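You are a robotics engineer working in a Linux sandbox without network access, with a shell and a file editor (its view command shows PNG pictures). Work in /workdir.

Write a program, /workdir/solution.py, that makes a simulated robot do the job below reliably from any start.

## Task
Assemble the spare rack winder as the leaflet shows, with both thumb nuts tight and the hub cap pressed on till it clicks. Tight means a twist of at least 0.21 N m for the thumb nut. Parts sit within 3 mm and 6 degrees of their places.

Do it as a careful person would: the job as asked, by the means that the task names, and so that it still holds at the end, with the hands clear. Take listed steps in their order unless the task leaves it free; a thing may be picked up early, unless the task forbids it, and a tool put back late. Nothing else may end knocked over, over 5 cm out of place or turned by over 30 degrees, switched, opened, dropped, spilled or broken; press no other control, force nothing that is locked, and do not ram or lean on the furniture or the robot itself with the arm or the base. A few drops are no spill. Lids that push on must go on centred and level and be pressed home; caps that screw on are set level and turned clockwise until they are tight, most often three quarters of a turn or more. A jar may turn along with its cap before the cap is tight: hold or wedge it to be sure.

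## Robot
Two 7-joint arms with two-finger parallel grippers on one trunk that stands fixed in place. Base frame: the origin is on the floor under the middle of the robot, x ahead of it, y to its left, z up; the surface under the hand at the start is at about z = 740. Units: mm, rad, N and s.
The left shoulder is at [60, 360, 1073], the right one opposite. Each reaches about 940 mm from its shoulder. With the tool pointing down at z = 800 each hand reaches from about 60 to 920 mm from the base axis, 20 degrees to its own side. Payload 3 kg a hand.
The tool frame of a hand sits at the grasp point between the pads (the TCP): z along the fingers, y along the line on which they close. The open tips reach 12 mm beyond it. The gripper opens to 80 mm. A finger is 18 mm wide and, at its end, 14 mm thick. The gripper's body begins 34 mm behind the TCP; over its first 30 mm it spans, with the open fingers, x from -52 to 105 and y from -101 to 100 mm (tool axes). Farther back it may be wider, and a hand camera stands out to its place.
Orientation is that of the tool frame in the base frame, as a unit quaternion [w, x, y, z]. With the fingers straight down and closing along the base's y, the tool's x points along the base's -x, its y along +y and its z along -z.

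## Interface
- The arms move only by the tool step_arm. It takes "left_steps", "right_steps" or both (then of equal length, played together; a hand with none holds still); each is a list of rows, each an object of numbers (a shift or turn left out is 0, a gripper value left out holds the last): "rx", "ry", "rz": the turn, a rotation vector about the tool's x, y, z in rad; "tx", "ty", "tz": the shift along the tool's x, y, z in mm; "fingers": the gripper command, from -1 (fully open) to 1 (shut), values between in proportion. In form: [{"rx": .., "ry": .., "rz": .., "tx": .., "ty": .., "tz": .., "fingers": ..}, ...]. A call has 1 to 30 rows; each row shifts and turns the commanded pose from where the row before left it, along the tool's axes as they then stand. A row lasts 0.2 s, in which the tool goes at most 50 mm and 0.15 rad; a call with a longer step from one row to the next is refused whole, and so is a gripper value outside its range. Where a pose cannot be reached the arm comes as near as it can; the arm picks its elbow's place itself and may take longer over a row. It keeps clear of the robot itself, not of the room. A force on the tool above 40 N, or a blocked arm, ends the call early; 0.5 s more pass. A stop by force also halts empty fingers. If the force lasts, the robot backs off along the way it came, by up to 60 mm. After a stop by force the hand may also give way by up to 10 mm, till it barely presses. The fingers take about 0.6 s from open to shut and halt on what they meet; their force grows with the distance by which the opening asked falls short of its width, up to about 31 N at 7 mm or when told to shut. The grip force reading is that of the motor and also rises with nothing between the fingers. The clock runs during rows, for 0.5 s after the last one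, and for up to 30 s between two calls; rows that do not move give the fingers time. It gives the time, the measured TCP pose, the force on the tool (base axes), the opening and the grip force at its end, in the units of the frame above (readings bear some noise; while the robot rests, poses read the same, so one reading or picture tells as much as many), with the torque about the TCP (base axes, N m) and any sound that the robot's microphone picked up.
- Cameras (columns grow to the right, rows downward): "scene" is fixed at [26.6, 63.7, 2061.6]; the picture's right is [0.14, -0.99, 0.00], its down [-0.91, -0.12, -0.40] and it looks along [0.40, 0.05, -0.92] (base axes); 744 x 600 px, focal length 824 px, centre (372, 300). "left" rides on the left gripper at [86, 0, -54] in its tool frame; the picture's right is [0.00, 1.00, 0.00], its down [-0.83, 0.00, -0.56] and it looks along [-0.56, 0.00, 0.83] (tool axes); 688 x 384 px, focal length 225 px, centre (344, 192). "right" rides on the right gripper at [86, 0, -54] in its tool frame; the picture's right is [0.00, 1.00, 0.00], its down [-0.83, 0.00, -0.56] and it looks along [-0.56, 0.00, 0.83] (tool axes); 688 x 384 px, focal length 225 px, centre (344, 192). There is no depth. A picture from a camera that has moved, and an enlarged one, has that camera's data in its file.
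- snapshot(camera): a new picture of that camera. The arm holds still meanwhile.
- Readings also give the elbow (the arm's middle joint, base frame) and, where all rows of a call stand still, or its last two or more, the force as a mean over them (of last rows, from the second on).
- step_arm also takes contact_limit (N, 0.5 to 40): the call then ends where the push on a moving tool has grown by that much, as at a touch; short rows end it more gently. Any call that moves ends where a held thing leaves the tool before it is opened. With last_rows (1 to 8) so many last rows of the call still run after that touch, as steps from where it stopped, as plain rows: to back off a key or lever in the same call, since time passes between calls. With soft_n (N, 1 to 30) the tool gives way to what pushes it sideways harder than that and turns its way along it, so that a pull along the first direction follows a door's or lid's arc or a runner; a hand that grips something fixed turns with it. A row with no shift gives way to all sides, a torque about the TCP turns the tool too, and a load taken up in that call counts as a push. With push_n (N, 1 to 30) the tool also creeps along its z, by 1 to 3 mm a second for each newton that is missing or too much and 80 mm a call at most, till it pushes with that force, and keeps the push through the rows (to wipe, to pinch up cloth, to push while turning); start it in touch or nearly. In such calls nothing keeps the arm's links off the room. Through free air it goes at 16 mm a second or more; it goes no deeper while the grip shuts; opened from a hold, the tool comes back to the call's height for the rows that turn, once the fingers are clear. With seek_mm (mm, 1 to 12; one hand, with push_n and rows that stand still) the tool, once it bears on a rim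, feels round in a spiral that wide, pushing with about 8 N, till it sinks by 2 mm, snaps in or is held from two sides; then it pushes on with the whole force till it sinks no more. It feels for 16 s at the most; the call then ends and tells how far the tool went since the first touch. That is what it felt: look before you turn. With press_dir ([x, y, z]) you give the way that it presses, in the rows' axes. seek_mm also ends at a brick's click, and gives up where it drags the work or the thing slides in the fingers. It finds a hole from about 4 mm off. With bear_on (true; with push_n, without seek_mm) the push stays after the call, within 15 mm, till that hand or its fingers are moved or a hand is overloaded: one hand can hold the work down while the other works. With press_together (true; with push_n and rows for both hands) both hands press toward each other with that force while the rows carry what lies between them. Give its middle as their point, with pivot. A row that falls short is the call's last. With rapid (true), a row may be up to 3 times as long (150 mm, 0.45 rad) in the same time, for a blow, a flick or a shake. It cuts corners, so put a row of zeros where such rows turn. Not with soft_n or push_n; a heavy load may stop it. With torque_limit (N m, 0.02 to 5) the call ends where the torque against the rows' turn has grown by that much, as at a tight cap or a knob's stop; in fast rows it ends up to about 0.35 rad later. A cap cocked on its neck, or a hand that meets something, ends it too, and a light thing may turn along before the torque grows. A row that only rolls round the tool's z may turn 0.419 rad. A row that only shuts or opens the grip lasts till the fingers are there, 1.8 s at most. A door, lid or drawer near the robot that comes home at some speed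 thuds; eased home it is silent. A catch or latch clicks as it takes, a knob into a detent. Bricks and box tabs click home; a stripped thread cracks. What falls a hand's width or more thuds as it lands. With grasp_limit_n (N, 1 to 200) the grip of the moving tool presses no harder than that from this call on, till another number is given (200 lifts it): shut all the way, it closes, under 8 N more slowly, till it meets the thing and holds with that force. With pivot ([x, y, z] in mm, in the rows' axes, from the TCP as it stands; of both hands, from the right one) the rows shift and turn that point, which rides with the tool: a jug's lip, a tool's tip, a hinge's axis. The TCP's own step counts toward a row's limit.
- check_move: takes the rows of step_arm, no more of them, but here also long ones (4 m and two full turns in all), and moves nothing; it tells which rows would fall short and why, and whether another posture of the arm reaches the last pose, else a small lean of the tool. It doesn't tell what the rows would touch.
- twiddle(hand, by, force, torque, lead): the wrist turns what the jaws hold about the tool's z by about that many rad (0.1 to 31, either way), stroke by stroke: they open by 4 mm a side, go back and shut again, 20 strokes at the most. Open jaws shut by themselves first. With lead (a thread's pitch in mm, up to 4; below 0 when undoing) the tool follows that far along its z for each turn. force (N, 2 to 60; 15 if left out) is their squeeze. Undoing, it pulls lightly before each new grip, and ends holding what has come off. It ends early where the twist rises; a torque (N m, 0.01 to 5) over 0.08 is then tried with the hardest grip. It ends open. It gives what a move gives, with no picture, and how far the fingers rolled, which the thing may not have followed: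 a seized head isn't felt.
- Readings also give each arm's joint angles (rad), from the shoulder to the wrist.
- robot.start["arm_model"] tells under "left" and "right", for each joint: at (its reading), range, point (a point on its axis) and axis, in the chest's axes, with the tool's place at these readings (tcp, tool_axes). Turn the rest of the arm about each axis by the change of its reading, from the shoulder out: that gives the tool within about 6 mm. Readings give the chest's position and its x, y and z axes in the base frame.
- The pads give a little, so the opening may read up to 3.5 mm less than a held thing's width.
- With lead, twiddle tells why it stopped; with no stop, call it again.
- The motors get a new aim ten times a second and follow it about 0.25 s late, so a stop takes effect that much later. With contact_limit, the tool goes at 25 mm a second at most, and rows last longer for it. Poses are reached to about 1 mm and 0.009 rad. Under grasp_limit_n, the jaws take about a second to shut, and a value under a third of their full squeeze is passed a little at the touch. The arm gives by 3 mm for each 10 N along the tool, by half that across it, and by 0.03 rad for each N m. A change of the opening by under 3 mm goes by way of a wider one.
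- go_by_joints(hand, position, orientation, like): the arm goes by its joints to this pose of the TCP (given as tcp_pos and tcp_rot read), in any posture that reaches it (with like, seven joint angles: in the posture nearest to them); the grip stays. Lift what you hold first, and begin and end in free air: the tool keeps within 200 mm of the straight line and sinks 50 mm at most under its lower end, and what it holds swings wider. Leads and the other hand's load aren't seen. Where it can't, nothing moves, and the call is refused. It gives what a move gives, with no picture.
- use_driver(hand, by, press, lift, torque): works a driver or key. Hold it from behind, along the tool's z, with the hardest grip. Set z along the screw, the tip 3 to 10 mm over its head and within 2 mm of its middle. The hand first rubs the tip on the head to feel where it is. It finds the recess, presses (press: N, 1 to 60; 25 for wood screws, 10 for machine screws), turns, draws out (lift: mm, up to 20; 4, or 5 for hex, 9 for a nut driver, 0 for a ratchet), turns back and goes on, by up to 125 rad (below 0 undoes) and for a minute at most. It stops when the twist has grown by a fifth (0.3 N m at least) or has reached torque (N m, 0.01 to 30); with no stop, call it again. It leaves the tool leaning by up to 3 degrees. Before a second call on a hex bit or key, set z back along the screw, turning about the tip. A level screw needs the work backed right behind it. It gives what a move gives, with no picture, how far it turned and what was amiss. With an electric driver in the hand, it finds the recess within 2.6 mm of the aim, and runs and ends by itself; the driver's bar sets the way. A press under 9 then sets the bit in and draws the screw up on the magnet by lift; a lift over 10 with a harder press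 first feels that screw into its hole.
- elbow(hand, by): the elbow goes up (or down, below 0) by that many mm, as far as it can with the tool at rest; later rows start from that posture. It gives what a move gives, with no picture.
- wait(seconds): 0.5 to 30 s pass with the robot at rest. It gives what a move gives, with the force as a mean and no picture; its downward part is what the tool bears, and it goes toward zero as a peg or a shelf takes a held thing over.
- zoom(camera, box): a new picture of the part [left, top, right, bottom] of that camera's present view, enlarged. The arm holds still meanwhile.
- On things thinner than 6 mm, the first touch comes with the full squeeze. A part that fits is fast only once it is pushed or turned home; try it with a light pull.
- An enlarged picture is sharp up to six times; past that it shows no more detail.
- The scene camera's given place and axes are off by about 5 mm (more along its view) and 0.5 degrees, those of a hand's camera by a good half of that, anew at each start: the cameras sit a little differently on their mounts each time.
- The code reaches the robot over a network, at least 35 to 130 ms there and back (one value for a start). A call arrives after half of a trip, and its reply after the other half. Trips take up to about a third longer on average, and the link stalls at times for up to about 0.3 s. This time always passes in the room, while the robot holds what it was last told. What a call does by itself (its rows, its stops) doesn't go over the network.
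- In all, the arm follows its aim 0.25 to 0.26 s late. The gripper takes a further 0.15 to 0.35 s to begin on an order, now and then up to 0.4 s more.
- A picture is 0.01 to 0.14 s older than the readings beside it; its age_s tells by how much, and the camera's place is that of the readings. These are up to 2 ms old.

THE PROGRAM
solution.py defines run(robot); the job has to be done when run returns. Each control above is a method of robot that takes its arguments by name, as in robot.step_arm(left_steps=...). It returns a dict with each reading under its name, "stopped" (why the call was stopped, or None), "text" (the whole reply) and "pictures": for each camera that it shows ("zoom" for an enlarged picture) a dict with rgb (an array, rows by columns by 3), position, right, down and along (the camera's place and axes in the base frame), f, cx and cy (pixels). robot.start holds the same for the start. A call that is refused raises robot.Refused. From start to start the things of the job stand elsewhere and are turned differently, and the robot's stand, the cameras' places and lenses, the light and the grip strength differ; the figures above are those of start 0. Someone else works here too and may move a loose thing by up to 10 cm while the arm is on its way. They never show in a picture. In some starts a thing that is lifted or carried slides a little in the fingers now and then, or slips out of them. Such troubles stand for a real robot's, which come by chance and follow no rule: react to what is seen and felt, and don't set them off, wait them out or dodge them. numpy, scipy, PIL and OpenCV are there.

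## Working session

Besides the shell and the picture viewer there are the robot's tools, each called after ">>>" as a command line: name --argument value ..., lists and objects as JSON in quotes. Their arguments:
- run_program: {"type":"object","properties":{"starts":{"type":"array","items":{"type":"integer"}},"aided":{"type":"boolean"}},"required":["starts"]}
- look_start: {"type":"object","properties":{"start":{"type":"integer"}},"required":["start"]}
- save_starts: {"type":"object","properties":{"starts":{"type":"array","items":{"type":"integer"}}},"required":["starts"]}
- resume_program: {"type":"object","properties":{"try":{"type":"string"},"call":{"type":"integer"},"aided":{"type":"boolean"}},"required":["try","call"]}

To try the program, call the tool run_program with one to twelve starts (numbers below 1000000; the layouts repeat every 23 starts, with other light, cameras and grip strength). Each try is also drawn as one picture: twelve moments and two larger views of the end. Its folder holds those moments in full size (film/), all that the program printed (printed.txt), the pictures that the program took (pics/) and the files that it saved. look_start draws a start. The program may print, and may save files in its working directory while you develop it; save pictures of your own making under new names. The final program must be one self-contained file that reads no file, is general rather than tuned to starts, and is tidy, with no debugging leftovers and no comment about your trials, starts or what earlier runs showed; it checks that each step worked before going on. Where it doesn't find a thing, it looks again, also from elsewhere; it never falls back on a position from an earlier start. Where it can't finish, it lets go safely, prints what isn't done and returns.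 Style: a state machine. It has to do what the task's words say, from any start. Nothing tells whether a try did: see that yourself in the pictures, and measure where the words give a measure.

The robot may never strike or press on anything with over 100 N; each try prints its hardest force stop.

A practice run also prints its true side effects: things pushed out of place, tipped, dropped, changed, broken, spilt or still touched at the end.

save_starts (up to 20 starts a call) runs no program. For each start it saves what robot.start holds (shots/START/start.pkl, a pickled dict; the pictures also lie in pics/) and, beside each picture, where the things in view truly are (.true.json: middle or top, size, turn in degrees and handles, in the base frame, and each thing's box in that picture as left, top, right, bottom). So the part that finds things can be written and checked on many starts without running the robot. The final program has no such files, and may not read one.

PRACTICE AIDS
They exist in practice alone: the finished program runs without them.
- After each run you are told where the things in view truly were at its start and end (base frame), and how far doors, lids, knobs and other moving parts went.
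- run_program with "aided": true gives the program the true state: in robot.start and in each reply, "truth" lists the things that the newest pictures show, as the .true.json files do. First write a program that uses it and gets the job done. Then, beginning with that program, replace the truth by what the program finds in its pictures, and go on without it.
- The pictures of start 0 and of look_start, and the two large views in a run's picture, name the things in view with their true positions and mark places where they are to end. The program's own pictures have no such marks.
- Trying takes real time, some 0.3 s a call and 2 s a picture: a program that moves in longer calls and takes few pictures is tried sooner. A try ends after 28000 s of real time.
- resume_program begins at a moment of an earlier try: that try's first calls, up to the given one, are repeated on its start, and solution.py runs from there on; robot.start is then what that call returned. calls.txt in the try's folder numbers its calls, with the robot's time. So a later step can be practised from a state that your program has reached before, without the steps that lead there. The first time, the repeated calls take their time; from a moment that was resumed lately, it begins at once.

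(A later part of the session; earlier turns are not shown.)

```bash
cd /workdir && cat src/a_geom.py src/b_parts.py src/c_view.py
```

```text
"""Assembles the spare rack winder.

The hand cameras are calibrated on the wall plate and the bench is surveyed. Then a state machine (class Job)
takes the leaflet's steps in order: look closely, plan a grasp, pick, put on, and check by sight.
"""
import itertools
import re
from collections import namedtuple
from enum import Enum

import cv2
import numpy as np
from scipy import ndimage
from scipy.linalg import block_diag
from scipy.spatial import ConvexHull
from scipy.spatial.transform import Rotation

# --------------------------------------------------------------------------
# Poses (4 x 4 matrices, mm; angles in degrees unless a rotation vector)
# --------------------------------------------------------------------------

EX, EY, EZ = np.eye(3)


def unit(v):
    return v / np.maximum(np.linalg.norm(v, axis=-1, keepdims=True), 1e-9)


def pose(position=(0, 0, 0), rotation=None):
    out = np.eye(4)
    out[:3, 3] = position
    if rotation is not None:
        out[:3, :3] = rotation
    return out


def from_rotvec(v):
    return cv2.Rodrigues(np.array(v, float))[0]


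def to_rotvec(rotation):
    return Rotation.from_matrix(rotation[:3, :3]).as_rotvec()


def turn(axis, degrees):
    return pose(rotation=from_rotvec(axis * np.radians(degrees)))


def shift(x=0.0, y=0.0, z=0.0):
    return pose((x, y, z))


def inverse(p):
    return pose(-p[:3, :3].T @ p[:3, 3], p[:3, :3].T)


def apply(p, points):
    return np.asarray(points, float) @ p[:3, :3].T + p[:3, 3]


def angle_between(a, b):
    return float(np.degrees(np.arccos(np.clip(unit(a) @ unit(b), -1, 1))))


def heading(v):
    return float(np.degrees(np.arctan2(v[1], v[0])))


def wrap(degrees, period=360.0):
    return (degrees + period / 2) % period - period / 2


def swing(a, b):
    """The smallest rotation that takes direction a to direction b."""
    axis = np.cross(a, b)
    if np.linalg.norm(axis) < 1e-9:
        axis = np.cross(a, EX if abs(a[0]) < 0.9 else EY)
    return turn(unit(axis), angle_between(a, b))


def about(point, rotation):
    """A rotation about a point."""
    return pose(point) @ rotation @ pose(-np.asarray(point, float))


def turn_between(a, b):
    """The angle of the rotation from one pose to another."""
    return float(np.degrees(np.arccos(np.clip(((a[:3, :3] * b[:3, :3]).sum() - 1) / 2, -1, 1))))


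def lattice(*axes):
    return np.array(list(itertools.product(*axes)), float)


def hand_down(position, yaw=0.0, pitch=0.0):
    """Fingers down; at yaw 0 the camera is on the robot's side; pitch raises the camera."""
    return pose(position) @ turn(EZ, yaw) @ turn(EY, 180 + pitch)


# --------------------------------------------------------------------------
# Shapes
# --------------------------------------------------------------------------

def polar(radii, degrees, centre=(0, 0)):
    a = np.radians(degrees)
    return np.stack([radii * np.cos(a), radii * np.sin(a)], 1) + centre


def circle(radius, centre=(0, 0), count=36):
    return polar(radius, np.arange(count) * 360 / count, centre)


def toothed(count, profile):
    """An outline that repeats the profile's (share of the pitch, radius) corners."""
    share, radius = np.array(profile, float).T
    return polar(np.tile(radius, count), ((np.arange(count)[:, None] + share) * 360 / count).ravel())


def oblong(x0, x1, y0, y1, radius=0.0):
    corners = [(x1 - radius, y1 - radius), (x0 + radius, y1 - radius),
               (x0 + radius, y0 + radius), (x1 - radius, y0 + radius)]
    if not radius:
        return np.array(corners, float)
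    return np.vstack([polar(radius, 90 * k + np.linspace(0, 90, 7), c) for k, c in enumerate(corners)])


def at_height(outline, z):
    return np.column_stack([outline, np.full(len(outline), float(z))])


class Solid:
    """A body lofted through (outline, height) rings; `core` is a convex outline inside it."""

    def __init__(self, *rings, core=None):
        self.rings = np.array([at_height(outline, z) for outline, z in rings])
        self.corners = self.rings.reshape(-1, 3)
        inner = self.corners if core is None else np.vstack([at_height(core, rings[k][1]) for k in (0, -1)])
        self.planes = np.unique(ConvexHull(inner).equations.round(4), axis=0)

    def edges(self):
        """Each edge as start, end and the normals of the two faces that meet in it."""
        lo, ahead = self.rings, np.roll(self.rings, -1, 1)
        sides = unit(np.cross(ahead[:-1] - lo[:-1], lo[1:] - lo[:-1]))
        lid = np.broadcast_to(EZ, sides[:1].shape)
        faces = np.concatenate([-lid, sides, lid])
        around = (lo, ahead, faces[:-1], faces[1:])
        upward = (lo[:-1], lo[1:], np.roll(sides, 1, 1), sides)
        return [np.vstack([a.reshape(-1, 3), b.reshape(-1, 3)]) for a, b in zip(around, upward)]


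def prism(outline, z0, z1, core=None):
    return Solid((outline, z0), (outline, z1), core=core)


def lathe(*profile, centre=(0, 0)):
    return Solid(*[(circle(radius, centre), z) for radius, z in profile])


def rod(radius, z0, z1, centre=(0, 0)):
    return lathe((radius, z0), (radius, z1), centre=centre)


class Shape:
    """Solids, and outlines drawn on their level faces as (outline, height, +1 on top or -1 below)."""

    def __init__(self, solids, marks=(), spacing=1.2):
        self.solids = solids
        self.corners = np.vstack([s.corners for s in solids])
        self.centre = (self.corners.min(0) + self.corners.max(0)) / 2
        self.radius = np.linalg.norm(self.corners - self.centre, axis=1).max()
        edges = [s.edges() for s in solids]
        for outline, z, side in marks:
            ring = at_height(outline, z)
            normal = np.broadcast_to(side * EZ, ring.shape)
            edges.append([ring, np.roll(ring, -1, 0), normal, normal])
        start, end, n1, n2 = (np.vstack(column) for column in zip(*edges))
        length = np.linalg.norm(end - start, axis=1)
        count = np.maximum(1, np.round(length / spacing)).astype(int)
        edge = np.repeat(np.arange(len(start)), count)
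        along = np.concatenate([(np.arange(n) + 0.5) / n for n in count])
        bend = (n1 * n2).sum(1)
        points = start[edge] + along[:, None] * (end - start)[edge]
        keep = np.ones(len(points), bool)
        for s in solids:
            keep &= (points @ s.planes[:, :3].T + s.planes[:, 3]).max(1) > -0.1
        edge, self.points = edge[keep], points[keep]
        self.tangents = unit(end - start)[edge]
        self.n1, self.n2 = n1[edge], n2[edge]
        self.sharp = ((bend < 0.8) | (np.abs(n1[:, 2]) + np.abs(n2[:, 2]) == 2))[edge]
        self.weights = (length / count / spacing)[edge]
        self.sample = self.points[::len(self.points) // 150 + 1]

    def hides(self, points, eye):
        """Which of the points (own axes) lie behind this shape as seen from the eye."""
        hidden = np.zeros(len(points), bool)
        for s in self.solids:
            outside = points @ s.planes[:, :3].T + (s.planes[:, 3] + 0.15)
            rate = (eye - points) @ s.planes[:, :3].T
            t = -outside / np.where(np.abs(rate) < 1e-9, 1e-9, rate)
            enter = np.where(rate < 0, t, 0).max(1)
            leave = np.where(rate >= 0, t, 1).min(1)
            hidden |= np.maximum(enter, 0) < leave
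        return hidden

    def visible(self, eye, most=2000):
        """Indices of the edge points that show from the eye (own axes), thinned to a number."""
        sight = eye - self.points
        f1, f2 = (np.einsum("ij,ij->i", n, sight) > 0 for n in (self.n1, self.n2))
        index = np.flatnonzero((f1 != f2) | (self.sharp & f1))
        if len(index) > most:
            index = index[np.argsort(index * 0.618034 % 1)[:most]]
        return index[~self.hides(self.points[index], eye)]
# --------------------------------------------------------------------------
# The winder. Each part has its origin under its bore, with z up the bore.
# --------------------------------------------------------------------------

TABLE = 740.0
PLATE_TOP = 8.0
# Posts on the wall plate: x, y, radius, height of the tip.
POSTS = {"left stud": (-72, 0, 3.9, 76.5), "axle": (-20, 0, 3.9, 65.2), "shaft": (25, 0, 3.9, 104),
         "right stud": (72, 0, 3.9, 76.5), "pin": (50, -30, 2.6, 29), "stop": (31, -36.4, 3, 16.5)}


def box(x0, x1, y0, y1, z0, z1):
    return prism(oblong(x0, x1, y0, y1), z0, z1)


def bore(radius, height, x=0.0):
    return [(circle(radius, (x, 0), 24), 0, -1), (circle(radius, (x, 0), 24), height, 1)]


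def wheel(teeth, profile, height):
    return prism(toothed(teeth, profile), 0, height, core=circle(min(r for _, r in profile)))


PLATE = Shape(
    [prism(oblong(-104.7, 104.7, -49.9, 49.9, 12), 1.5, PLATE_TOP)]
    + [lathe((r, PLATE_TOP), (r, top - 1), (r - 1, top), centre=(x, y)) for x, y, r, top in POSTS.values()],
    [(circle(2.5, (92 * a, 37 * b), 18), PLATE_TOP, 1) for a in (-1, 1) for b in (-1, 1)]
    + [(oblong(-75.2, -15, -47, -34.7), PLATE_TOP, 1)], spacing=2)
RATCHET = Shape([wheel(12, [(0, 16), (0.06, 12.6)], 10), rod(7.9, 10, 26)], bore(4.4, 26), spacing=0.8)
PAWL = Shape([rod(6.95, 0, 19.8), prism([(4, -4.7), (27.7, -1.3), (24.1, 3), (4, 5.2)], 0.5, 8.8)],
             bore(3.3, 19.8), spacing=0.8)
DRUM = Shape([rod(27, 0.3, 1.8), rod(26.2, 1.8, 12), rod(27, 12, 13.7)], bore(4.4, 13.7))
LARGE_GEAR = Shape([wheel(44, [(-0.34, 32), (-0.1, 35.3), (0.1, 35.3), (0.34, 32)], 7.8), rod(12, 7.8, 18)],
                   bore(4.3, 18), spacing=1.5)
SMALL_GEAR = Shape([wheel(14, [(-0.32, 9.9), (-0.11, 12.8), (0.11, 12.8), (0.32, 9.9)], 20)], bore(4.4, 20))
SLEEVE = Shape([rod(8.9, 0, 47.3)], bore(4.5, 47.3))
COVER = Shape([box(-86, 86, -22, 22, 0, 7.9)],
              [ring for x in (-72, -20, 25, 72) for ring in bore(4.9, 7.9, x)]
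              + [(np.array([(-55, 2.4 * s), (-35, 2.4 * s), (-45, 14.3 * s)]), 7.9, 1) for s in (1, -1)])
NUT = Shape([rod(8, 0, 5), rod(13.55, 5, 15)], bore(4.2, 15), spacing=0.8)
CRANK = Shape([rod(10, 0, 30), prism([(6.5, -7.5), (85.7, -5.8), (85.7, 5.8), (6.5, 7.5)], 22, 30),
               lathe((5.4, 30), (8.1, 33.5), (9, 37), (9, 66.5), (8.3, 68.7), (6.5, 70), centre=(80, 0))], bore(4.4, 30))
CAP = Shape([lathe((10.4, 0), (10.4, 12.8), (6.3, 15), (1, 16))], bore(4.4, 16)[:1], spacing=0.8)

# One finger, from the face of its pad outward along y.
FINGER = Shape([box(-9.5, 9.5, -0.5, 15, -10, 12.5), box(-11, 11, 11, 27, -40, -21),
                Solid((oblong(-11, 11, 15, 27), -27), (oblong(-9.5, 9.5, 8, 15), -10))], spacing=50)


PALM = Shape([Solid((oblong(-30, 30, -102, 102), -66), (oblong(-19, 19, -102, 102), -34))], spacing=50)


def hand_parts(tool, opening):
    return [(PALM, tool)] + [(FINGER, tool @ turn(EZ, a) @ shift(0, opening / 2, 0)) for a in (0, 180)]
# --------------------------------------------------------------------------
# Pictures and the fitting of shapes to their edges
# --------------------------------------------------------------------------

FLAT = np.eye(6)[:, [0, 1, 5]]


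def sample(image, uv):
    """Interpolated values of an image at pixel coordinates of any array shape."""
    flat = (uv.reshape(-1, 2) - 0.5).astype(np.float32)
    rows = -(-len(flat) // 1024)
    grid = np.resize(flat, (rows * 1024, 2)).reshape(rows, 1024, 2)
    out = cv2.remap(image, grid, None, cv2.INTER_LINEAR, borderMode=cv2.BORDER_REPLICATE)
    return out.reshape(rows * 1024, -1)[:len(flat)].reshape(uv.shape[:-1] + image.shape[2:])


def camera_pose(picture):
    axes = np.array([picture[k] for k in ("right", "down", "along")], float).T
    return pose(picture["position"], Rotation.from_matrix(axes).as_matrix())


# Materials by their two log colour ratios, less those of the wooden bench.
WOOD, BEIGE, GREEN, GOLD, RED, BLUE, GREY, STEEL, OTHER, DARK, UNSEEN, EDGE = range(12)
PALETTE = [(WOOD, 0, 0), (WOOD, 0, 0.06), (BEIGE, -0.115, -0.08), (GREEN, -0.46, -0.11), (GREEN, -0.36, -0.13),
           (GOLD, 0.05, 0.45), (GOLD, -0.1, 0.35), (RED, 0.5, -0.15), (BLUE, -0.55, -0.78), (GREY, -0.17, -0.22),
           (GREY, -0.2, -0.3), (STEEL, -0.27, -0.35), (OTHER, -0.48, -0.48)]


class Camera:
    """A camera: its pose in the frame that carries it, its lens, and the colour it gives the bench."""

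    def __init__(self, link, name, carrier):
        picture = link.now["pictures"][name]
        self.link, self.name, self.mount = link, name, inverse(carrier) @ camera_pose(picture)
        self.f, self.middle = picture["f"], np.array([picture["cx"], picture["cy"]], float)
        self.wood, self.calibrated = None, False

    def snapshot(self, carrier, blockers):
        return View(self.link.call("snapshot", camera=self.name)["pictures"][self.name], self, carrier, blockers)

    def zoom(self, carrier, shape, where, margin, bodies=()):
        """An enlarged view of a shape with a margin (mm) round it, among bodies that may hide it."""
        eye, points = carrier @ self.mount, apply(where, shape.sample)
        local = apply(inverse(eye), (points[:, None] + margin * np.vstack([np.eye(3), -np.eye(3)])).reshape(-1, 3))
        uv = self.middle + self.f * local[:, :2] / np.maximum(local[:, 2:], 20)
        low = np.clip(uv.min(0), 0, 2 * self.middle - 30)
        high = np.clip(uv.max(0), low + 30, 2 * self.middle)
        reply = self.link.call("zoom", camera=self.name, box=np.r_[low, high].astype(int).tolist())
        blockers = [(body, at) for body, at in bodies if body in (FINGER, PALM)
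                    or body.hides(apply(inverse(at), points), apply(inverse(at), eye[:3, 3])).any()]
        return View(reply["pictures"]["zoom"], self, carrier, blockers)

    def learn_wood(self, views):
        """Takes the commonest warm colour in the views for the bench."""
        pixels = np.vstack([view.colours(1.2)[::4, ::4].reshape(-1, 3) for view in views])
        pixels = pixels[(pixels[:, 1] > 0.06) & (pixels[:, 1] < 0.4) & (pixels[:, 2] > 0.15) & (pixels[:, 2] < 0.5)]
        for _ in range(3):
            pixels = pixels[np.abs(pixels[:, 1:] - np.median(pixels[:, 1:], 0)).max(1) < 0.08]
        self.wood = np.median(pixels[pixels[:, 0] > np.median(pixels[:, 0])], 0)


class View:
    """One picture. `blockers` are (shape, pose) pairs that may hide what is looked for."""

    def __init__(self, picture, camera, tool, blockers=()):
        self.rgb, self.camera, self.tool = np.asarray(picture["rgb"]), camera, tool
        self.f, self.middle = picture["f"], np.array([picture["cx"], picture["cy"]], float)
        self.size = np.array(self.rgb.shape[1::-1])
        self.blockers, self.cache = list(blockers), {}

    @property
    def pose(self):
        return self.tool @ self.camera.mount

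    @property
    def eye(self):
        return self.pose[:3, 3]

    def project(self, points):
        local = apply(inverse(self.pose), points)
        return self.middle + self.f * local[..., :2] / np.maximum(local[..., 2:], 1e-3)

    def ray(self, uv):
        return unit(self.pose[:3, :3] @ np.append((np.asarray(uv) - self.middle) / self.f, 1))

    def scale(self, point):
        """Pixels to the millimetre at a point."""
        return self.f / max(apply(inverse(self.pose), point)[2], 1.0)

    def shows(self, points, margin=2):
        uv = self.project(points)
        seen = ((uv > margin) & (uv < self.size - margin)).all(-1) & (np.linalg.norm(points - self.eye, axis=-1) > 40)
        for shape, where in self.blockers:
            back = inverse(where)
            seen[seen] = ~shape.hides(apply(back, points[seen]), apply(back, self.eye))
        return seen

    def colours(self, blur=0.7):
        """Log brightness and two log colour ratios, which shadows leave nearly alone."""
        key = ("colours", blur)
        if key not in self.cache:
            r, g, b = cv2.split(np.log(cv2.GaussianBlur(self.rgb.astype(np.float32), (0, 0), blur) + 10))
            self.cache[key] = cv2.merge([(r + g + b) / 3, r - g, g - b])
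        return self.cache[key]

    def silhouette(self, things):
        """A mask of the pixels that the (shape, pose) pairs cover."""
        mask = np.zeros(self.rgb.shape[:2], np.uint8)
        for shape, where in things:
            for solid in shape.solids:
                uv = np.clip(self.project(apply(where, solid.corners)), -8000, 8000) - 0.5
                cv2.fillConvexPoly(mask, cv2.convexHull(np.int32(uv * 4)), 1, shift=2)
        return mask

    def materials(self):
        """The material at each pixel."""
        if "materials" not in self.cache:
            light, a, b = cv2.split(self.colours(1.2) - self.camera.wood)
            nearest = np.argmin([2 * (a - pa) ** 2 + (b - pb) ** 2 for _, pa, pb in PALETTE], 0)
            label = np.uint8([entry[0] for entry in PALETTE])[nearest]
            label[np.isin(label, (GREY, STEEL)) & (light < -0.75) | (label <= BEIGE) & (light < -1.1)] = DARK
            label[cv2.dilate(self.silhouette(self.blockers), np.ones((9, 9))) > 0] = UNSEEN
            self.cache["materials"] = label
        return self.cache["materials"]

    def grain(self, blur):
        """The local edge direction as (cos, sin) of its doubled angle, short where edges are faint."""
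        key = ("grain", blur)
        if key not in self.cache:
            image = self.colours(0.7 if blur < 2 else 1.2) * np.float32([1, 2, 2])
            gx, gy = (cv2.Sobel(image, cv2.CV_32F, *d, scale=1 / 8) for d in ((1, 0), (0, 1)))
            xx, xy, yy = ((a * b).sum(2) for a, b in ((gx, gx), (gx, gy), (gy, gy)))
            level = xx + yy + 4 * np.median(xx + yy) + 2e-4
            field = cv2.merge([(xx - yy) / level, 2 * xy / level]).astype(np.float32)
            self.cache[key] = cv2.GaussianBlur(field, (0, 0), blur)
        return self.cache[key]


def trace(shape, where, view, most=600):
    """The shape's visible edge points in a view: places, pixels, unit normals and weights."""
    index = shape.visible(apply(inverse(where), view.eye), most)
    points = apply(where, shape.points[index])
    seen = view.shows(points)
    index, points = index[seen], points[seen]
    uv = view.project(points)
    step = view.project(points + 0.1 * shape.tangents[index] @ where[:3, :3].T) - uv
    length = np.linalg.norm(step, axis=1) / (0.1 * view.scale(apply(where, shape.centre)))
    return points, uv, unit(step[:, ::-1] * (1, -1)), shape.weights[index] * np.minimum(length, 1)


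def find_edges(view, uv, normals, reach):
    """For each pixel, how far along its normal the likeliest edge lies, and how clear it is (0..1)."""
    stride = max(0.7, reach / 10)
    offsets = np.arange(-int(reach / stride) - 2, int(reach / stride) + 3) * stride
    image = view.colours(0.7 if stride < 1.2 else 1.2)
    line = uv[:, None] + offsets[:, None] * normals[:, None]
    side = 1.5 * normals[:, None, ::-1] * (1, -1)
    profile = sum(sample(image, line + k * side) for k in (-1, 0, 1)) * (np.float32([1, 2, 2]) / 3)
    slope = np.linalg.norm(profile[:, 2:] - profile[:, :-2], axis=2)
    left, mid, right = slope[:, :-2], slope[:, 1:-1], slope[:, 2:]
    clear = mid / (mid + 0.12)
    merit = np.where((mid >= left) & (mid >= right), clear, 0) * np.exp(-(offsets[2:-2] / reach) ** 2)
    pick = np.arange(len(uv)), merit.argmax(1)
    fine = 0.5 * (right[pick] - left[pick]) / np.maximum(2 * mid[pick] - left[pick] - right[pick], 1e-6)
    return offsets[2:-2][pick[1]] + stride * np.clip(fine, -1, 1), np.where(merit[pick] > 0, clear[pick], 0)


def edge_equations(shape, where, view, reach):
    """Linear equations (mm) for the edges' misfit: points, their push directions, misfits, weights."""
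    points, uv, normals, weights = trace(shape, where, view)
    if len(points) < 5:
        return np.zeros((0, 3)), np.zeros((0, 3)), np.zeros(0), np.zeros(0)
    scale = view.scale(apply(where, shape.centre))
    window = max(reach * scale, 2.0)
    offset, clear = find_edges(view, uv, normals, window)
    local = apply(inverse(view.pose), points)
    push = np.column_stack([normals, -(normals * local[:, :2]).sum(1) / local[:, 2]]) @ view.pose[:3, :3].T
    size = np.linalg.norm(push, axis=1)
    weights = weights * clear ** 2 / (1 + (offset / (0.35 * window)) ** 2)
    return points, push / size[:, None], offset * local[:, 2] / view.f / size, weights


def moved(where, step, pivot):
    """The pose after a small step (shift, rotation vector) about a pivot."""
    return pose(step[:3]) @ about(pivot, pose(rotation=from_rotvec(step[3:]))) @ where


def fit(shape, where, views, reaches, freedom=np.eye(6), doubt=np.inf, pivot=None):
    """Draws a pose onto the edges in the views, looking as far as each of the reaches (mm) in turn.

    The columns of `freedom` are the steps allowed; `doubt` is how far the given pose may be off along each.
    """
    own_pivot = shape.centre if pivot is None else apply(inverse(where), pivot)
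    damping = freedom.T @ np.diag([0.3] * 3 + [0.3 * shape.radius ** 2] * 3) @ freedom
    gone = np.zeros(freedom.shape[1])
    spring = (0.6 / (gone + doubt)) ** 2
    for reach in reaches:
        pivot = apply(where, own_pivot)
        points, push, misfit, weights = (np.concatenate(column) for column in zip(
            *[edge_equations(shape, where, view, reach) for view in views]))
        rows = np.hstack([push, np.cross(points - pivot, push)]) @ freedom
        normal = rows.T @ (rows * weights[:, None]) + damping + np.diag(spring)
        step = np.linalg.solve(normal, rows.T @ (weights * misfit) - spring * gone)
        where, gone = moved(where, freedom @ step, pivot), gone + step
    return where


def calibrate(shape, where, views, reaches):
    """Fits the cameras' mounts together with the pose of a shape that lies flat on the bench."""
    cameras = list(dict.fromkeys(view.camera for view in views))
    for reach in reaches:
        size = 3 + 6 * len(cameras)
        normal, right = np.eye(size) * 0.3, np.zeros(size)
        for view in views:
            points, push, misfit, weights = edge_equations(shape, where, view, reach)
            rows, at, axes = np.zeros((len(points), size)), 3 + 6 * cameras.index(view.camera), view.pose[:3, :3]
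            rows[:, :3] = np.hstack([push, np.cross(points - where[:3, 3], push) / 50]) @ FLAT
            rows[:, at:at + 6] = -np.hstack([push @ axes, np.cross(points - view.eye, push) @ axes / 400])
            normal += rows.T @ (rows * weights[:, None])
            right += rows.T @ (weights * misfit)
        step = np.linalg.solve(normal, right)
        where = moved(where, FLAT @ (step[:3] / (1, 1, 50)), where[:3, 3])
        for camera, change in zip(cameras, step[3:].reshape(-1, 6)):
            camera.mount = camera.mount @ pose(change[:3], from_rotvec(change[3:] / 400))
    return where


def doubled(normals):
    x, y = normals.T
    return np.column_stack([x * x - y * y, 2 * x * y])


def agreement(shape, where, views, blur=0.8):
    """How well the shape's edges lie on edges of the same direction: about 0 by chance, 1 at best."""
    total = weight = 0.0
    for view in views:
        _, uv, normals, weights = trace(shape, where, view)
        if len(uv):
            total += weights @ (sample(view.grain(blur), uv) * doubled(normals)).sum(1)
            weight += weights.sum()
    return total / (weight + 5)


def best_of(scored, count):
    """The poses with the highest scores among (score, pose) pairs."""
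    return [where for _, where in sorted(scored, key=lambda entry: -entry[0])[:count]]


def best_shift(shape, where, views, shifts, blur):
    """The best agreement over some shifts of the pose, and that pose; blur is in mm."""
    centre = apply(where, shape.centre)
    total, weight = np.zeros(len(shifts)), 2.0
    for view in views:
        _, uv, normals, weights = trace(shape, where, view, 110)
        if len(uv):
            offsets = view.project(centre + shifts) - view.project(centre)
            grain = view.grain(2 ** round(np.log2(max(blur * view.scale(centre), 1))))
            found = sample(grain, uv + offsets[:, None]).reshape(len(shifts), -1)
            total += found @ (doubled(normals) * weights[:, None]).ravel()
            weight += weights.sum()
    return total.max() / weight, pose(shifts[total.argmax()]) @ where
```

```bash
cd /workdir && cat src/f_chart.py src/g_arm.py src/i_pose.py
```

```text
# --------------------------------------------------------------------------
# What is in the hand's way
# --------------------------------------------------------------------------

def slab(outline, half_width, spacing):
    """Points round an outline in x and z that is drawn out to both sides along y."""
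    outline = np.array(outline, float)
    rim = [point for a, b in zip(outline, np.roll(outline, -1, 0))
           for point in np.linspace(a, b, int(np.ceil(np.linalg.norm(b - a) / spacing)), endpoint=False)]
    across = np.linspace(-half_width, half_width, int(np.ceil(2 * half_width / spacing)) + 1)
    return np.array([(x, y, z) for x, z in rim for y in across])


FINGER_POINTS = slab([(0, 12), (14, 12), (15, -10), (27, -27), (27, -34), (12, -34), (8, -12), (0, -10)], 9, 5)
HAND_POINTS = np.vstack(
    [slab([(19, -34), (25, -42), (31, -55), (31, -100), (-31, -100), (-31, -55), (-25, -42), (-19, -34)], 101, 10.2),
     slab([(-52, -36), (-28, -36), (-28, -80), (-52, -80)], 14, 10),
     slab([(88, -43), (105, -68), (85, -82), (35, -112), (28, -100), (68, -56)], 15, 10)]
    + [at_height(circle(52, count=18), z) for z in range(-100, -271, -17)])
WRIST_POINTS = 62 * unit(lattice((-2, -1, 0, 1, 2), (-2, -1, 0, 1, 2), [-1]))

# Margins in mm: beside and under the fingers, then beside and under the rest of the hand.
TIGHT, EASY, WIDE = (2, 1.5, 5, 4), (5, 2, 14, 10), (14, 15, 14, 15)


def finger_points(opening):
    one = FINGER_POINTS[:, [1, 0, 2]] + (0, opening / 2, 0)
    return np.vstack([one, one * (1, -1, 1)])


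def carried(tools, points):
    """Where points of the tool frame are for each of some tool poses."""
    return points @ tools[..., :3, :3].swapaxes(-1, -2) + tools[..., None, :3, 3]


def raised(tools, heights):
    out = np.array(tools)
    out[..., 2, 3] += heights
    return out


def stamp(heights, solid, where):
    """Raises the map to the upper surface of a solid."""
    rows, columns = cells(apply(where, solid.corners))
    patch = np.s_[rows.min():rows.max() + 1, columns.min():columns.max() + 1]
    normals = solid.planes[:, :3] @ where[:3, :3].T
    slope = np.where(np.abs(normals[:, 2]) < 1e-6, 1e-6, normals[:, 2])
    outside = cell_middles(*np.mgrid[patch]) @ normals[:, :2].T + solid.planes[:, 3] - normals @ where[:3, 3]
    levels = -outside / slope
    top, bottom = levels[..., slope > 0].min(-1), levels[..., slope < 0].max(-1)
    heights[patch] = np.where(top >= bottom, np.maximum(heights[patch], top), heights[patch])


class Chart:
    """The height of everything on the bench. From a pose that clears it, the way straight up is free."""

    def __init__(self, ground, bodies):
        self.heights = ground.copy()
        for shape, where in bodies:
            for solid in shape.solids:
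                stamp(self.heights, solid, where)
        self.grown = {margin: cv2.dilate(self.heights, disc(margin)) for margin in (2, 5, 14)}

    def overlap(self, points, margin):
        return (self.grown[margin][cells(points)] - points[..., 2]).max(-1)

    def under_fingers(self, tools, fingers, margins):
        return self.overlap(carried(tools, fingers), margins[0]) + margins[1]

    def under_hand(self, arm, tools, margins):
        hand = np.concatenate([carried(tools, HAND_POINTS), arm.wrist(tools)[..., None, :] + WRIST_POINTS], -2)
        return self.overlap(hand, margins[2]) + margins[3]

    def lift(self, arm, tools, fingers, margins):
        """How far each tool pose must rise to keep the margins; `fingers` are points of the tool frame."""
        return np.maximum(self.under_fingers(tools, fingers, margins), self.under_hand(arm, tools, margins))

    def crowding(self, arm, tools, fingers):
        """A cost for tool poses that leave less room than is easy."""
        return np.clip(self.lift(arm, tools, fingers, EASY), 0, 15)

    def hides(self, point, radius, eyes):
        """For each eye, by how much things outside the radius stand above its line of sight to the point."""
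        lines = point + np.linspace(0.05, 0.7, 50)[:, None] * (eyes - point)[:, None]
        beyond = np.linalg.norm((lines - point)[..., :2], axis=-1) > radius
        return np.maximum((self.grown[2][cells(lines)] - lines[..., 2]) * beyond, 0).max(1)


class Bench:
    """What is known of the bench: unnamed things as heights, the loose parts, and the winder so far."""

    def __init__(self):
        self.ground = np.full(MAP_SIZE, TABLE + 110, np.float32)
        self.floor = self.bare = self.plate = None
        self.loose = []
        self.mounted = {}  # step: the part's pose on the wall plate

    def winder(self, without=()):
        parts = [(step.kind.plain, self.plate @ where) for step, where in self.mounted.items() if step not in without]
        return [] if self.plate is None else [(PLATE, self.plate)] + parts

    def bodies(self, without=()):
        return self.winder(without) + [thing.body for thing in self.loose if thing not in without]

    def chart(self, without=(), more=()):
        """The chart without some things or steps, and with more bodies."""
        return Chart(self.ground, self.bodies(without) + list(more))

    def neighbours(self, point, radius):
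        """The loose things near a point, nearest first."""
        distances = {thing: np.linalg.norm((thing.centre - point)[:2]) for thing in self.loose}
        return sorted((thing for thing in self.loose if distances[thing] < radius), key=distances.get)

    def adopt(self, scan):
        """Takes the scan's heights, but for where the known bodies account for them."""
        self.ground, self.floor, self.bare = scan.heights.copy(), scan.floor, scan.bare
        for shape, where in self.bodies():
            self.clear(shape, where, 25 if shape is PLATE else 10)

    def clear(self, shape, where, margin):
        patch = footprint(shape, where, margin)
        self.ground[patch] = self.floor[patch]

    def free_spots(self, arms):
        """Places that both arms reach, with level bench all round and far from its edge, best first."""
        top = ndimage.binary_fill_holes(self.bare)
        level = cv2.morphologyEx(self.floor, cv2.MORPH_GRADIENT, disc(2)) == 0
        free = top & level & (self.chart().heights <= self.floor + 1)
        rows, columns = (index[::10, ::10].ravel() for index in np.indices(MAP_SIZE))
        room, inland = (CELL * ndimage.distance_transform_edt(np.pad(mask, 1))[rows + 1, columns + 1] for mask in (free, top))
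        spots = np.column_stack([cell_middles(rows, columns), self.floor[rows, columns]])
        hands = np.array([hand_down(spot + 20 * EZ) for spot in spots])
        stretch = np.max([arm.stretch(hands) for arm in arms], 0)
        cost = np.maximum(stretch - 620, 0) + 3 * np.maximum(75 - room, 0) + np.maximum(150 - inland, 0) + 0.05 * stretch
        cost[room < 35] = np.inf
        return [spots[k] for k in np.argsort(cost)[:12:4] if cost[k] < np.inf]
# --------------------------------------------------------------------------
# The arms
# --------------------------------------------------------------------------

class Trouble(Exception):
    """Something did not go as planned."""


class Stuck(Trouble):
    """An arm did not get where it was sent."""


class Link:
    """The robot, with its latest readings."""

    def __init__(self, robot):
        self.robot, self.now = robot, robot.start

    def call(self, control, **arguments):
        try:
            reply = getattr(self.robot, control)(**arguments)
        except self.robot.Refused as refusal:
            raise Trouble(f"{control} was refused: {refusal}") from refusal
        if "left_tcp_pos" in reply:
            self.now = reply
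        return reply


PAUSE = {"tx": 0.0}
FULLY_OPEN = 80.0


def fingers_row(opening):
    return {"fingers": float(np.clip(1 - 2 * opening / FULLY_OPEN, -1, 1))}


def rows_through(poses, stride, sweep=0.14):
    """Rows of at most stride (mm) and sweep (rad) through the poses; a repeated pose makes a pause."""
    rows = []
    for here, there in zip(poses, poses[1:]):
        way, spin = (there - here)[:3, 3], to_rotvec(inverse(here) @ there)
        count = int(np.ceil(max(1, np.linalg.norm(way) / stride, np.linalg.norm(spin) / sweep)))
        for k in range(count):
            step = way @ here[:3, :3] @ from_rotvec(spin * k / count)
            rows.append(dict(zip(("tx", "ty", "tz", "rx", "ry", "rz"), (np.r_[step, spin] / count).tolist())))
    return rows


def dot(a, b):
    return (a * b).sum(-1)


def tilt_of(axes):
    return np.degrees(np.arccos(np.clip(axes[..., 2], -1, 1)))


class Arm:
    """One arm and its camera. `load` has the points of what it carries, in the tool frame."""

    def __init__(self, link, name):
        self.link, self.name = link, name
        self.side = 1 if name == "left" else -1
        self.shoulder = np.array([60.0, 360 * self.side, 1073])
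        self.rest = hand_down((380, 520 * self.side, 1020))
        self.posture = self.read("joint angles").tolist()
        self.camera = Camera(link, name, self.tool)
        self.load = np.zeros((0, 3))

    def read(self, reading):
        return np.array(self.link.now[f"{self.name}_{reading}"], float)

    @property
    def tool(self):
        return pose(self.read("tcp_pos"), Rotation.from_quat(np.roll(self.read("tcp_rot"), -1)).as_matrix())

    @property
    def opening(self):
        return float(self.read("opening"))

    # Reach, for any array of tool poses

    def wrist_offset(self, tools):
        """The point on the tool's axis beside the wrist, and the direction from there to the wrist."""
        z = tools[..., :3, 2]
        root = tools[..., :3, 3] - 215 * z
        back = unit((self.shoulder - root) * (1, 1, 0))
        return root, back - (z - EZ) * (dot(z, back) / (1 - z[..., 2] + 1e-9))[..., None]

    def wrist(self, tools):
        root, back = self.wrist_offset(tools)
        return root + 88 * back

    def stretch(self, tools):
        return np.linalg.norm(self.wrist(tools) - self.shoulder, axis=-1)

    def twist(self, tools):
        """About how far the last joint is from the middle of its range."""
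        back = self.wrist_offset(tools)[1]
        return wrap(np.degrees(np.arctan2(dot(back, tools[..., :3, 1]), dot(back, tools[..., :3, 0]))) + 45 * self.side)

    def strain(self, tools):
        """A cost for awkward poses, infinite for those out of reach."""
        stretch, twist, tilt = self.stretch(tools), np.abs(self.twist(tools)), tilt_of(-tools[..., :3, 2])
        cost = 0.4 * np.maximum(np.abs(stretch - 510) - 160, 0) + 0.25 * np.maximum(twist - 100, 0) + 0.15 * tilt
        return np.where((stretch > 708) | (stretch < 220) | (twist > 150) | (tilt > 65), np.inf, cost)

    def can_follow(self, poses):
        """Asks the robot whether it can go through the poses from where it is."""
        keep = np.unique(np.linspace(0, len(poses) - 1, 30).round().astype(int))
        rows = rows_through([self.tool] + [poses[k] for k in keep], np.inf, np.inf)
        try:
            return "every row is in reach" in self.link.call("check_move", **{f"{self.name}_steps": rows})
        except Trouble:
            return False

    # Paths

    def blend(self, start, goal, stride, sweep):
        """Poses on a straight line between two poses that keep the last joint within its range."""
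        twists = self.twist(np.array([start, goal]))
        spin = np.abs(twists[1] - twists[0]) + 2 * angle_between(start[:3, 2], goal[:3, 2])
        count = int(max(np.linalg.norm((goal - start)[:3, 3]) / stride, np.radians(spin) / sweep)) + 2
        poses = []
        for between, twist in zip(np.linspace(start, goal, count), np.linspace(*twists, count)):
            tilted = pose(between[:3, 3]) @ swing(-EZ, unit(between[:3, 2])) @ hand_down((0, 0, 0))
            poses.append(tilted @ turn(EZ, self.twist(tilted) - twist))
        return np.array(poses)

    def outline(self, *openings):
        return np.vstack([self.load] + [finger_points(opening) for opening in openings])

    def above(self, tool, chart, opening, least=0.0):
        """The pose straight over a tool pose from which the hand and its load may travel."""
        return raised(tool, max(least, chart.lift(self, tool, self.outline(opening), WIDE)))

    def route(self, start, goal, chart, opening):
        """The poses of a level way high over everything between two poses."""
        points = self.outline(self.opening, (self.opening + opening) / 2, opening)
        fine = self.blend(start, goal, 20, 0.1)
        low = TABLE + 70 - carried(fine, points)[..., 2].min(-1)
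        cruise = (fine[:, 2, 3] + np.maximum(chart.lift(self, fine, points, WIDE), low)).max()
        poses = self.blend(start, goal, 40, 0.125)
        poses[:, 2, 3] = np.linspace(max(start[2, 3], cruise), max(goal[2, 3], cruise), len(poses))
        return list(poses)

    # Motion

    def play(self, rows, **options):
        """Runs rows and tells whether a limit among the options ended them early."""
        for first in range(0, len(rows), 30):
            reply = self.link.call("step_arm", **{f"{self.name}_steps": rows[first:first + 30]}, **options)
            if reply["stopped"]:
                if not options:
                    raise Trouble(f"the {self.name} arm was stopped: {reply['stopped']}")
                return True
        return False

    def go(self, goal, stride=20, **options):
        return self.play(rows_through([self.tool, goal], stride) + [PAUSE], **options)

    def rise(self, height):
        if height > 1:
            self.go(raised(self.tool, height), stride=15)

    def lower(self, depth, limit):
        """Goes straight down, and tells whether a touch of that many newtons stopped it."""
        return depth > 0.5 and self.go(raised(self.tool, -depth), stride=5, contact_limit=limit)

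    def travel(self, goal, chart, opening=None):
        """Goes up, across and down to a pose, setting the fingers on the way if an opening is given."""
        start = self.tool
        way = self.route(start, goal, chart, self.opening if opening is None else opening)
        rows = rows_through([start, way[0]], 25) + [PAUSE] if way[0][2, 3] > start[2, 3] + 1 else []
        across = rows_through(way, 48, 0.145)
        if opening is not None:
            across[0].update(fingers_row(opening))
        down = [PAUSE] + rows_through([way[-1], goal], 25) if way[-1][2, 3] > goal[2, 3] + 1 else []
        self.play(rows + across + down + [PAUSE] * 2)
        if self.is_off(goal):
            self.go(goal)
        if self.is_off(goal):
            raise Stuck(f"the {self.name} arm fell short")

    def is_off(self, goal):
        return np.linalg.norm((goal - self.tool)[:3, 3]) > 8 or turn_between(goal, self.tool) > 4

    def settle(self, goal):
        """Closes in on a near pose. The arm answers to whole millimetres and half degrees."""
        for _ in range(4):
            tool = self.tool
            error, askew = (goal - tool)[:3, 3], turn_between(goal, tool) > 0.6
            error[np.abs(error) < (0.62, 0.62, 1.2)] = 0
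            if not (askew or error.any()):
                return
            self.go(pose(tool[:3, 3] + error.round(), (goal if askew else tool)[:3, :3]))
        if self.is_off(goal):
            raise Stuck(f"the {self.name} arm fell short")

    def grip(self, opening):
        self.play([fingers_row(opening)])

    def seek(self):
        """Feels round for the post with the held part bearing on its tip."""
        down = -EZ @ self.tool[:3, :3]
        self.play([PAUSE] * 3, push_n=6, seek_mm=4, press_dir=down.round(4).tolist())

    def park(self, chart):
        if self.is_off(self.rest):
            self.travel(self.rest, chart, FULLY_OPEN)

    def unwind(self):
        """Returns by the joints to the resting pose, in the posture that the arm began with."""
        self.rise(980 - self.tool[2, 3])
        quaternion = np.roll(Rotation.from_matrix(self.rest[:3, :3]).as_quat(), 1)
        self.link.call("go_by_joints", hand=self.name, position=self.rest[:3, 3].tolist(),
                       orientation=quaternion.tolist(), like=self.posture)

    # Sight

    def snapshot(self, others=()):
        return self.camera.snapshot(self.tool, hand_parts(self.tool, self.opening) + list(others))

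    def look(self, shape, where, margin, others=()):
        return self.camera.zoom(self.tool, shape, where, margin, hand_parts(self.tool, self.opening) + list(others))

    def viewpoint(self, point, radius, chart, slant, earlier=(), apart=35):
        """The best pose to see a point from, at about a slant and at an angle apart from the earlier views."""
        tools = []
        for yaw, pitch, lean in itertools.product(range(0, 360, 15), (0, -15), (15, 25, 35, 45, 52)):
            hand = hand_down((0, 0, 0), yaw, pitch)
            eye = point + 170 * (EZ - np.tan(np.radians(lean)) * turn(EZ, yaw)[:3, 0])
            tools.append(pose(eye - apply(hand, self.camera.mount[:3, 3])) @ hand)
        lift = np.maximum(chart.lift(self, np.array(tools), self.outline(FULLY_OPEN), WIDE), 0)
        tools = raised(tools, lift)
        eyes = (tools @ self.camera.mount)[:, :3, 3]
        lines = unit(eyes - point)
        cost = self.strain(tools) + 0.2 * lift + 0.5 * np.abs(tilt_of(lines) - slant)
        cost += chart.hides(point, radius, eyes) + 0.04 * np.abs(self.twist(tools) - self.twist(self.tool))
        for view in earlier:
            cost += 2 * np.maximum(apart - np.degrees(np.arccos(np.minimum(lines @ unit(view.eye - point), 1))), 0)
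        if cost.min() == np.inf:
            raise Trouble(f"the {self.name} arm finds no place to look from")
        return tools[cost.argmin()]
# --------------------------------------------------------------------------
# Following known things by sight
# --------------------------------------------------------------------------

def lying_flat(where):
    return shift(*where[:2, 3], TABLE) @ turn(EZ, heading(where[:3, 0]))


def straightened(thing, slack):
    """The thing, set exactly on end if it is seen so within some degrees."""
    axis = thing.where[:3, 2]
    end = EZ * np.sign(axis[2])
    where = about(thing.centre, swing(axis, end)) @ thing.where if angle_between(axis, end) < slack else thing.where
    return Thing(thing.kind, where, thing.likeness, examined=True)


def follow_plate(where, views, span=5):
    """The wall plate's pose, sought within a span (mm) of where it was, and how well the views agree."""
    across = np.linspace(-span, span, 2 * int(span ** 0.65) + 1)
    blur = (across[1] - across[0]) / 2
    starts = [best_shift(PLATE, where @ turn(EZ, a), views, lattice(across, across, [0]), blur)
              for a in np.arange(-(span // 12), span // 12 + 1) * 4]
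    starts = [where] + best_of(starts, 3)
    fits = [fit(PLATE, start, views, (2 * blur, 2, 2, 1.5, 1, 0.7, 0.5), FLAT) for start in starts]
    return max(((agreement(PLATE, where, views), where) for where in fits), key=by_cost)[::-1]


def is_hidden(shape, where, view):
    """Whether too few of the shape's edges can show in a view to fix its place."""
    _, _, normals, weights = trace(shape, where, view)
    return np.linalg.eigvalsh(normals.T @ (normals * weights[:, None]))[0] < 5


def follow_loose(thing, view):
    """A thing on the bench as one more view shows it."""
    freedom = FLAT[:, :2] if thing.kind.round else FLAT
    where = fit(thing.kind.plain, thing.where, [view], (3, 2.5, 2, 1.5, 1), freedom)
    return judge(thing.kind, where, [view])


def follow_held(kind, grasp, views):
    """The held part. It may have slid between the pads, turned about their line or rolled about its own.

    The hand's view comes first. A further view tells the depth of a long part.
    """
    hold, near, tool = grasp.hold, views[:1], views[0].tool
    guess, closing = tool @ grasp.held, tool[:3, 1]
    across = unit(np.cross(closing, apply(guess, hold.point) - views[0].eye))
    deeper, slides = np.cross(across, closing), np.arange(-12, 12.5, 0.75)[:, None] * across

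    def own_axis(where):
        return (where @ hold.frame)[:3, 2]

    def settled(start, sights):
        axes = np.column_stack([closing, own_axis(start), np.cross(closing, own_axis(start))])
        limits = dict(freedom=block_diag(tool[:3, :3], axes), pivot=apply(start, hold.point),
                      doubt=np.array([4, 0.5, 4, 0.1, 0.05, 0.015]))
        return sharpen(kind, fit(kind.plain, start, sights, (2, 1.5, 1.5, 1), **limits), sights, **limits)

    def merit(where, sights):
        slid = np.linalg.norm(apply(where, hold.point) - apply(guess, hold.point))
        turned = angle_between(where[:3, 2], guess[:3, 2])
        return agreement(kind.shape, where, sights, 1.5) - 0.003 * slid - 0.001 * turned

    where, passes = guess, [(near, kind.plain, closing, 32, 4), (near, kind.shape, closing, 20, 4)]
    if kind in (K_PAWL, K_CRANK):
        passes.insert(0, (near, kind.plain, own_axis(guess), 88, 4))
    if len(views) > 1:
        passes += [(views, kind.shape, own_axis(guess), 40, 2), (views, kind.shape, closing, 20, 2)]
    for sights, shape, axis, most, step in passes:
        tries = [pose(depth * step * deeper) @ about(apply(where, hold.point), turn(axis, angle)) @ where
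                 for depth in range(-2, 3) for angle in range(-most, most + 1, step)]
        starts = best_of([best_shift(shape, start, sights, slides, 0.5) for start in tries], 6)
        where = max((settled(start, sights) for start in [where] + starts), key=lambda w: merit(w, sights))
    return appraise(kind, where, near)


def follow_mounted(step, plate, views):
    """The step's part at whatever height and spin it has on its post."""
    kind, place = step.kind, plate @ step.place
    spins = np.arange(0, 360, 5) if kind in (K_PAWL, K_CRANK) else [0]
    rises = np.arange(0, step.gates[0] - step.seat, 1.0)[:, None] * EZ
    starts = [best_shift(kind.plain, place @ turn(EZ, a), views, rises, 1.5 if len(spins) > 1 else 0.7) for a in spins]
    starts = [place] + best_of(starts, 3)
    limits = dict(doubt=np.array([0.05, 0.05, 5, 0.002, 0.002, 0.2]))
    fits = [sharpen(kind, fit(kind.plain, start, views, (2.5, 2, 1.5), pivot=start[:3, 3], **limits), views,
                    pivot=start[:3, 3], **limits) for start in starts]
    return likeliest(appraise(kind, raised(where, max(place[2, 3] - 1 - where[2, 3], 0)), views) for where in fits)
```

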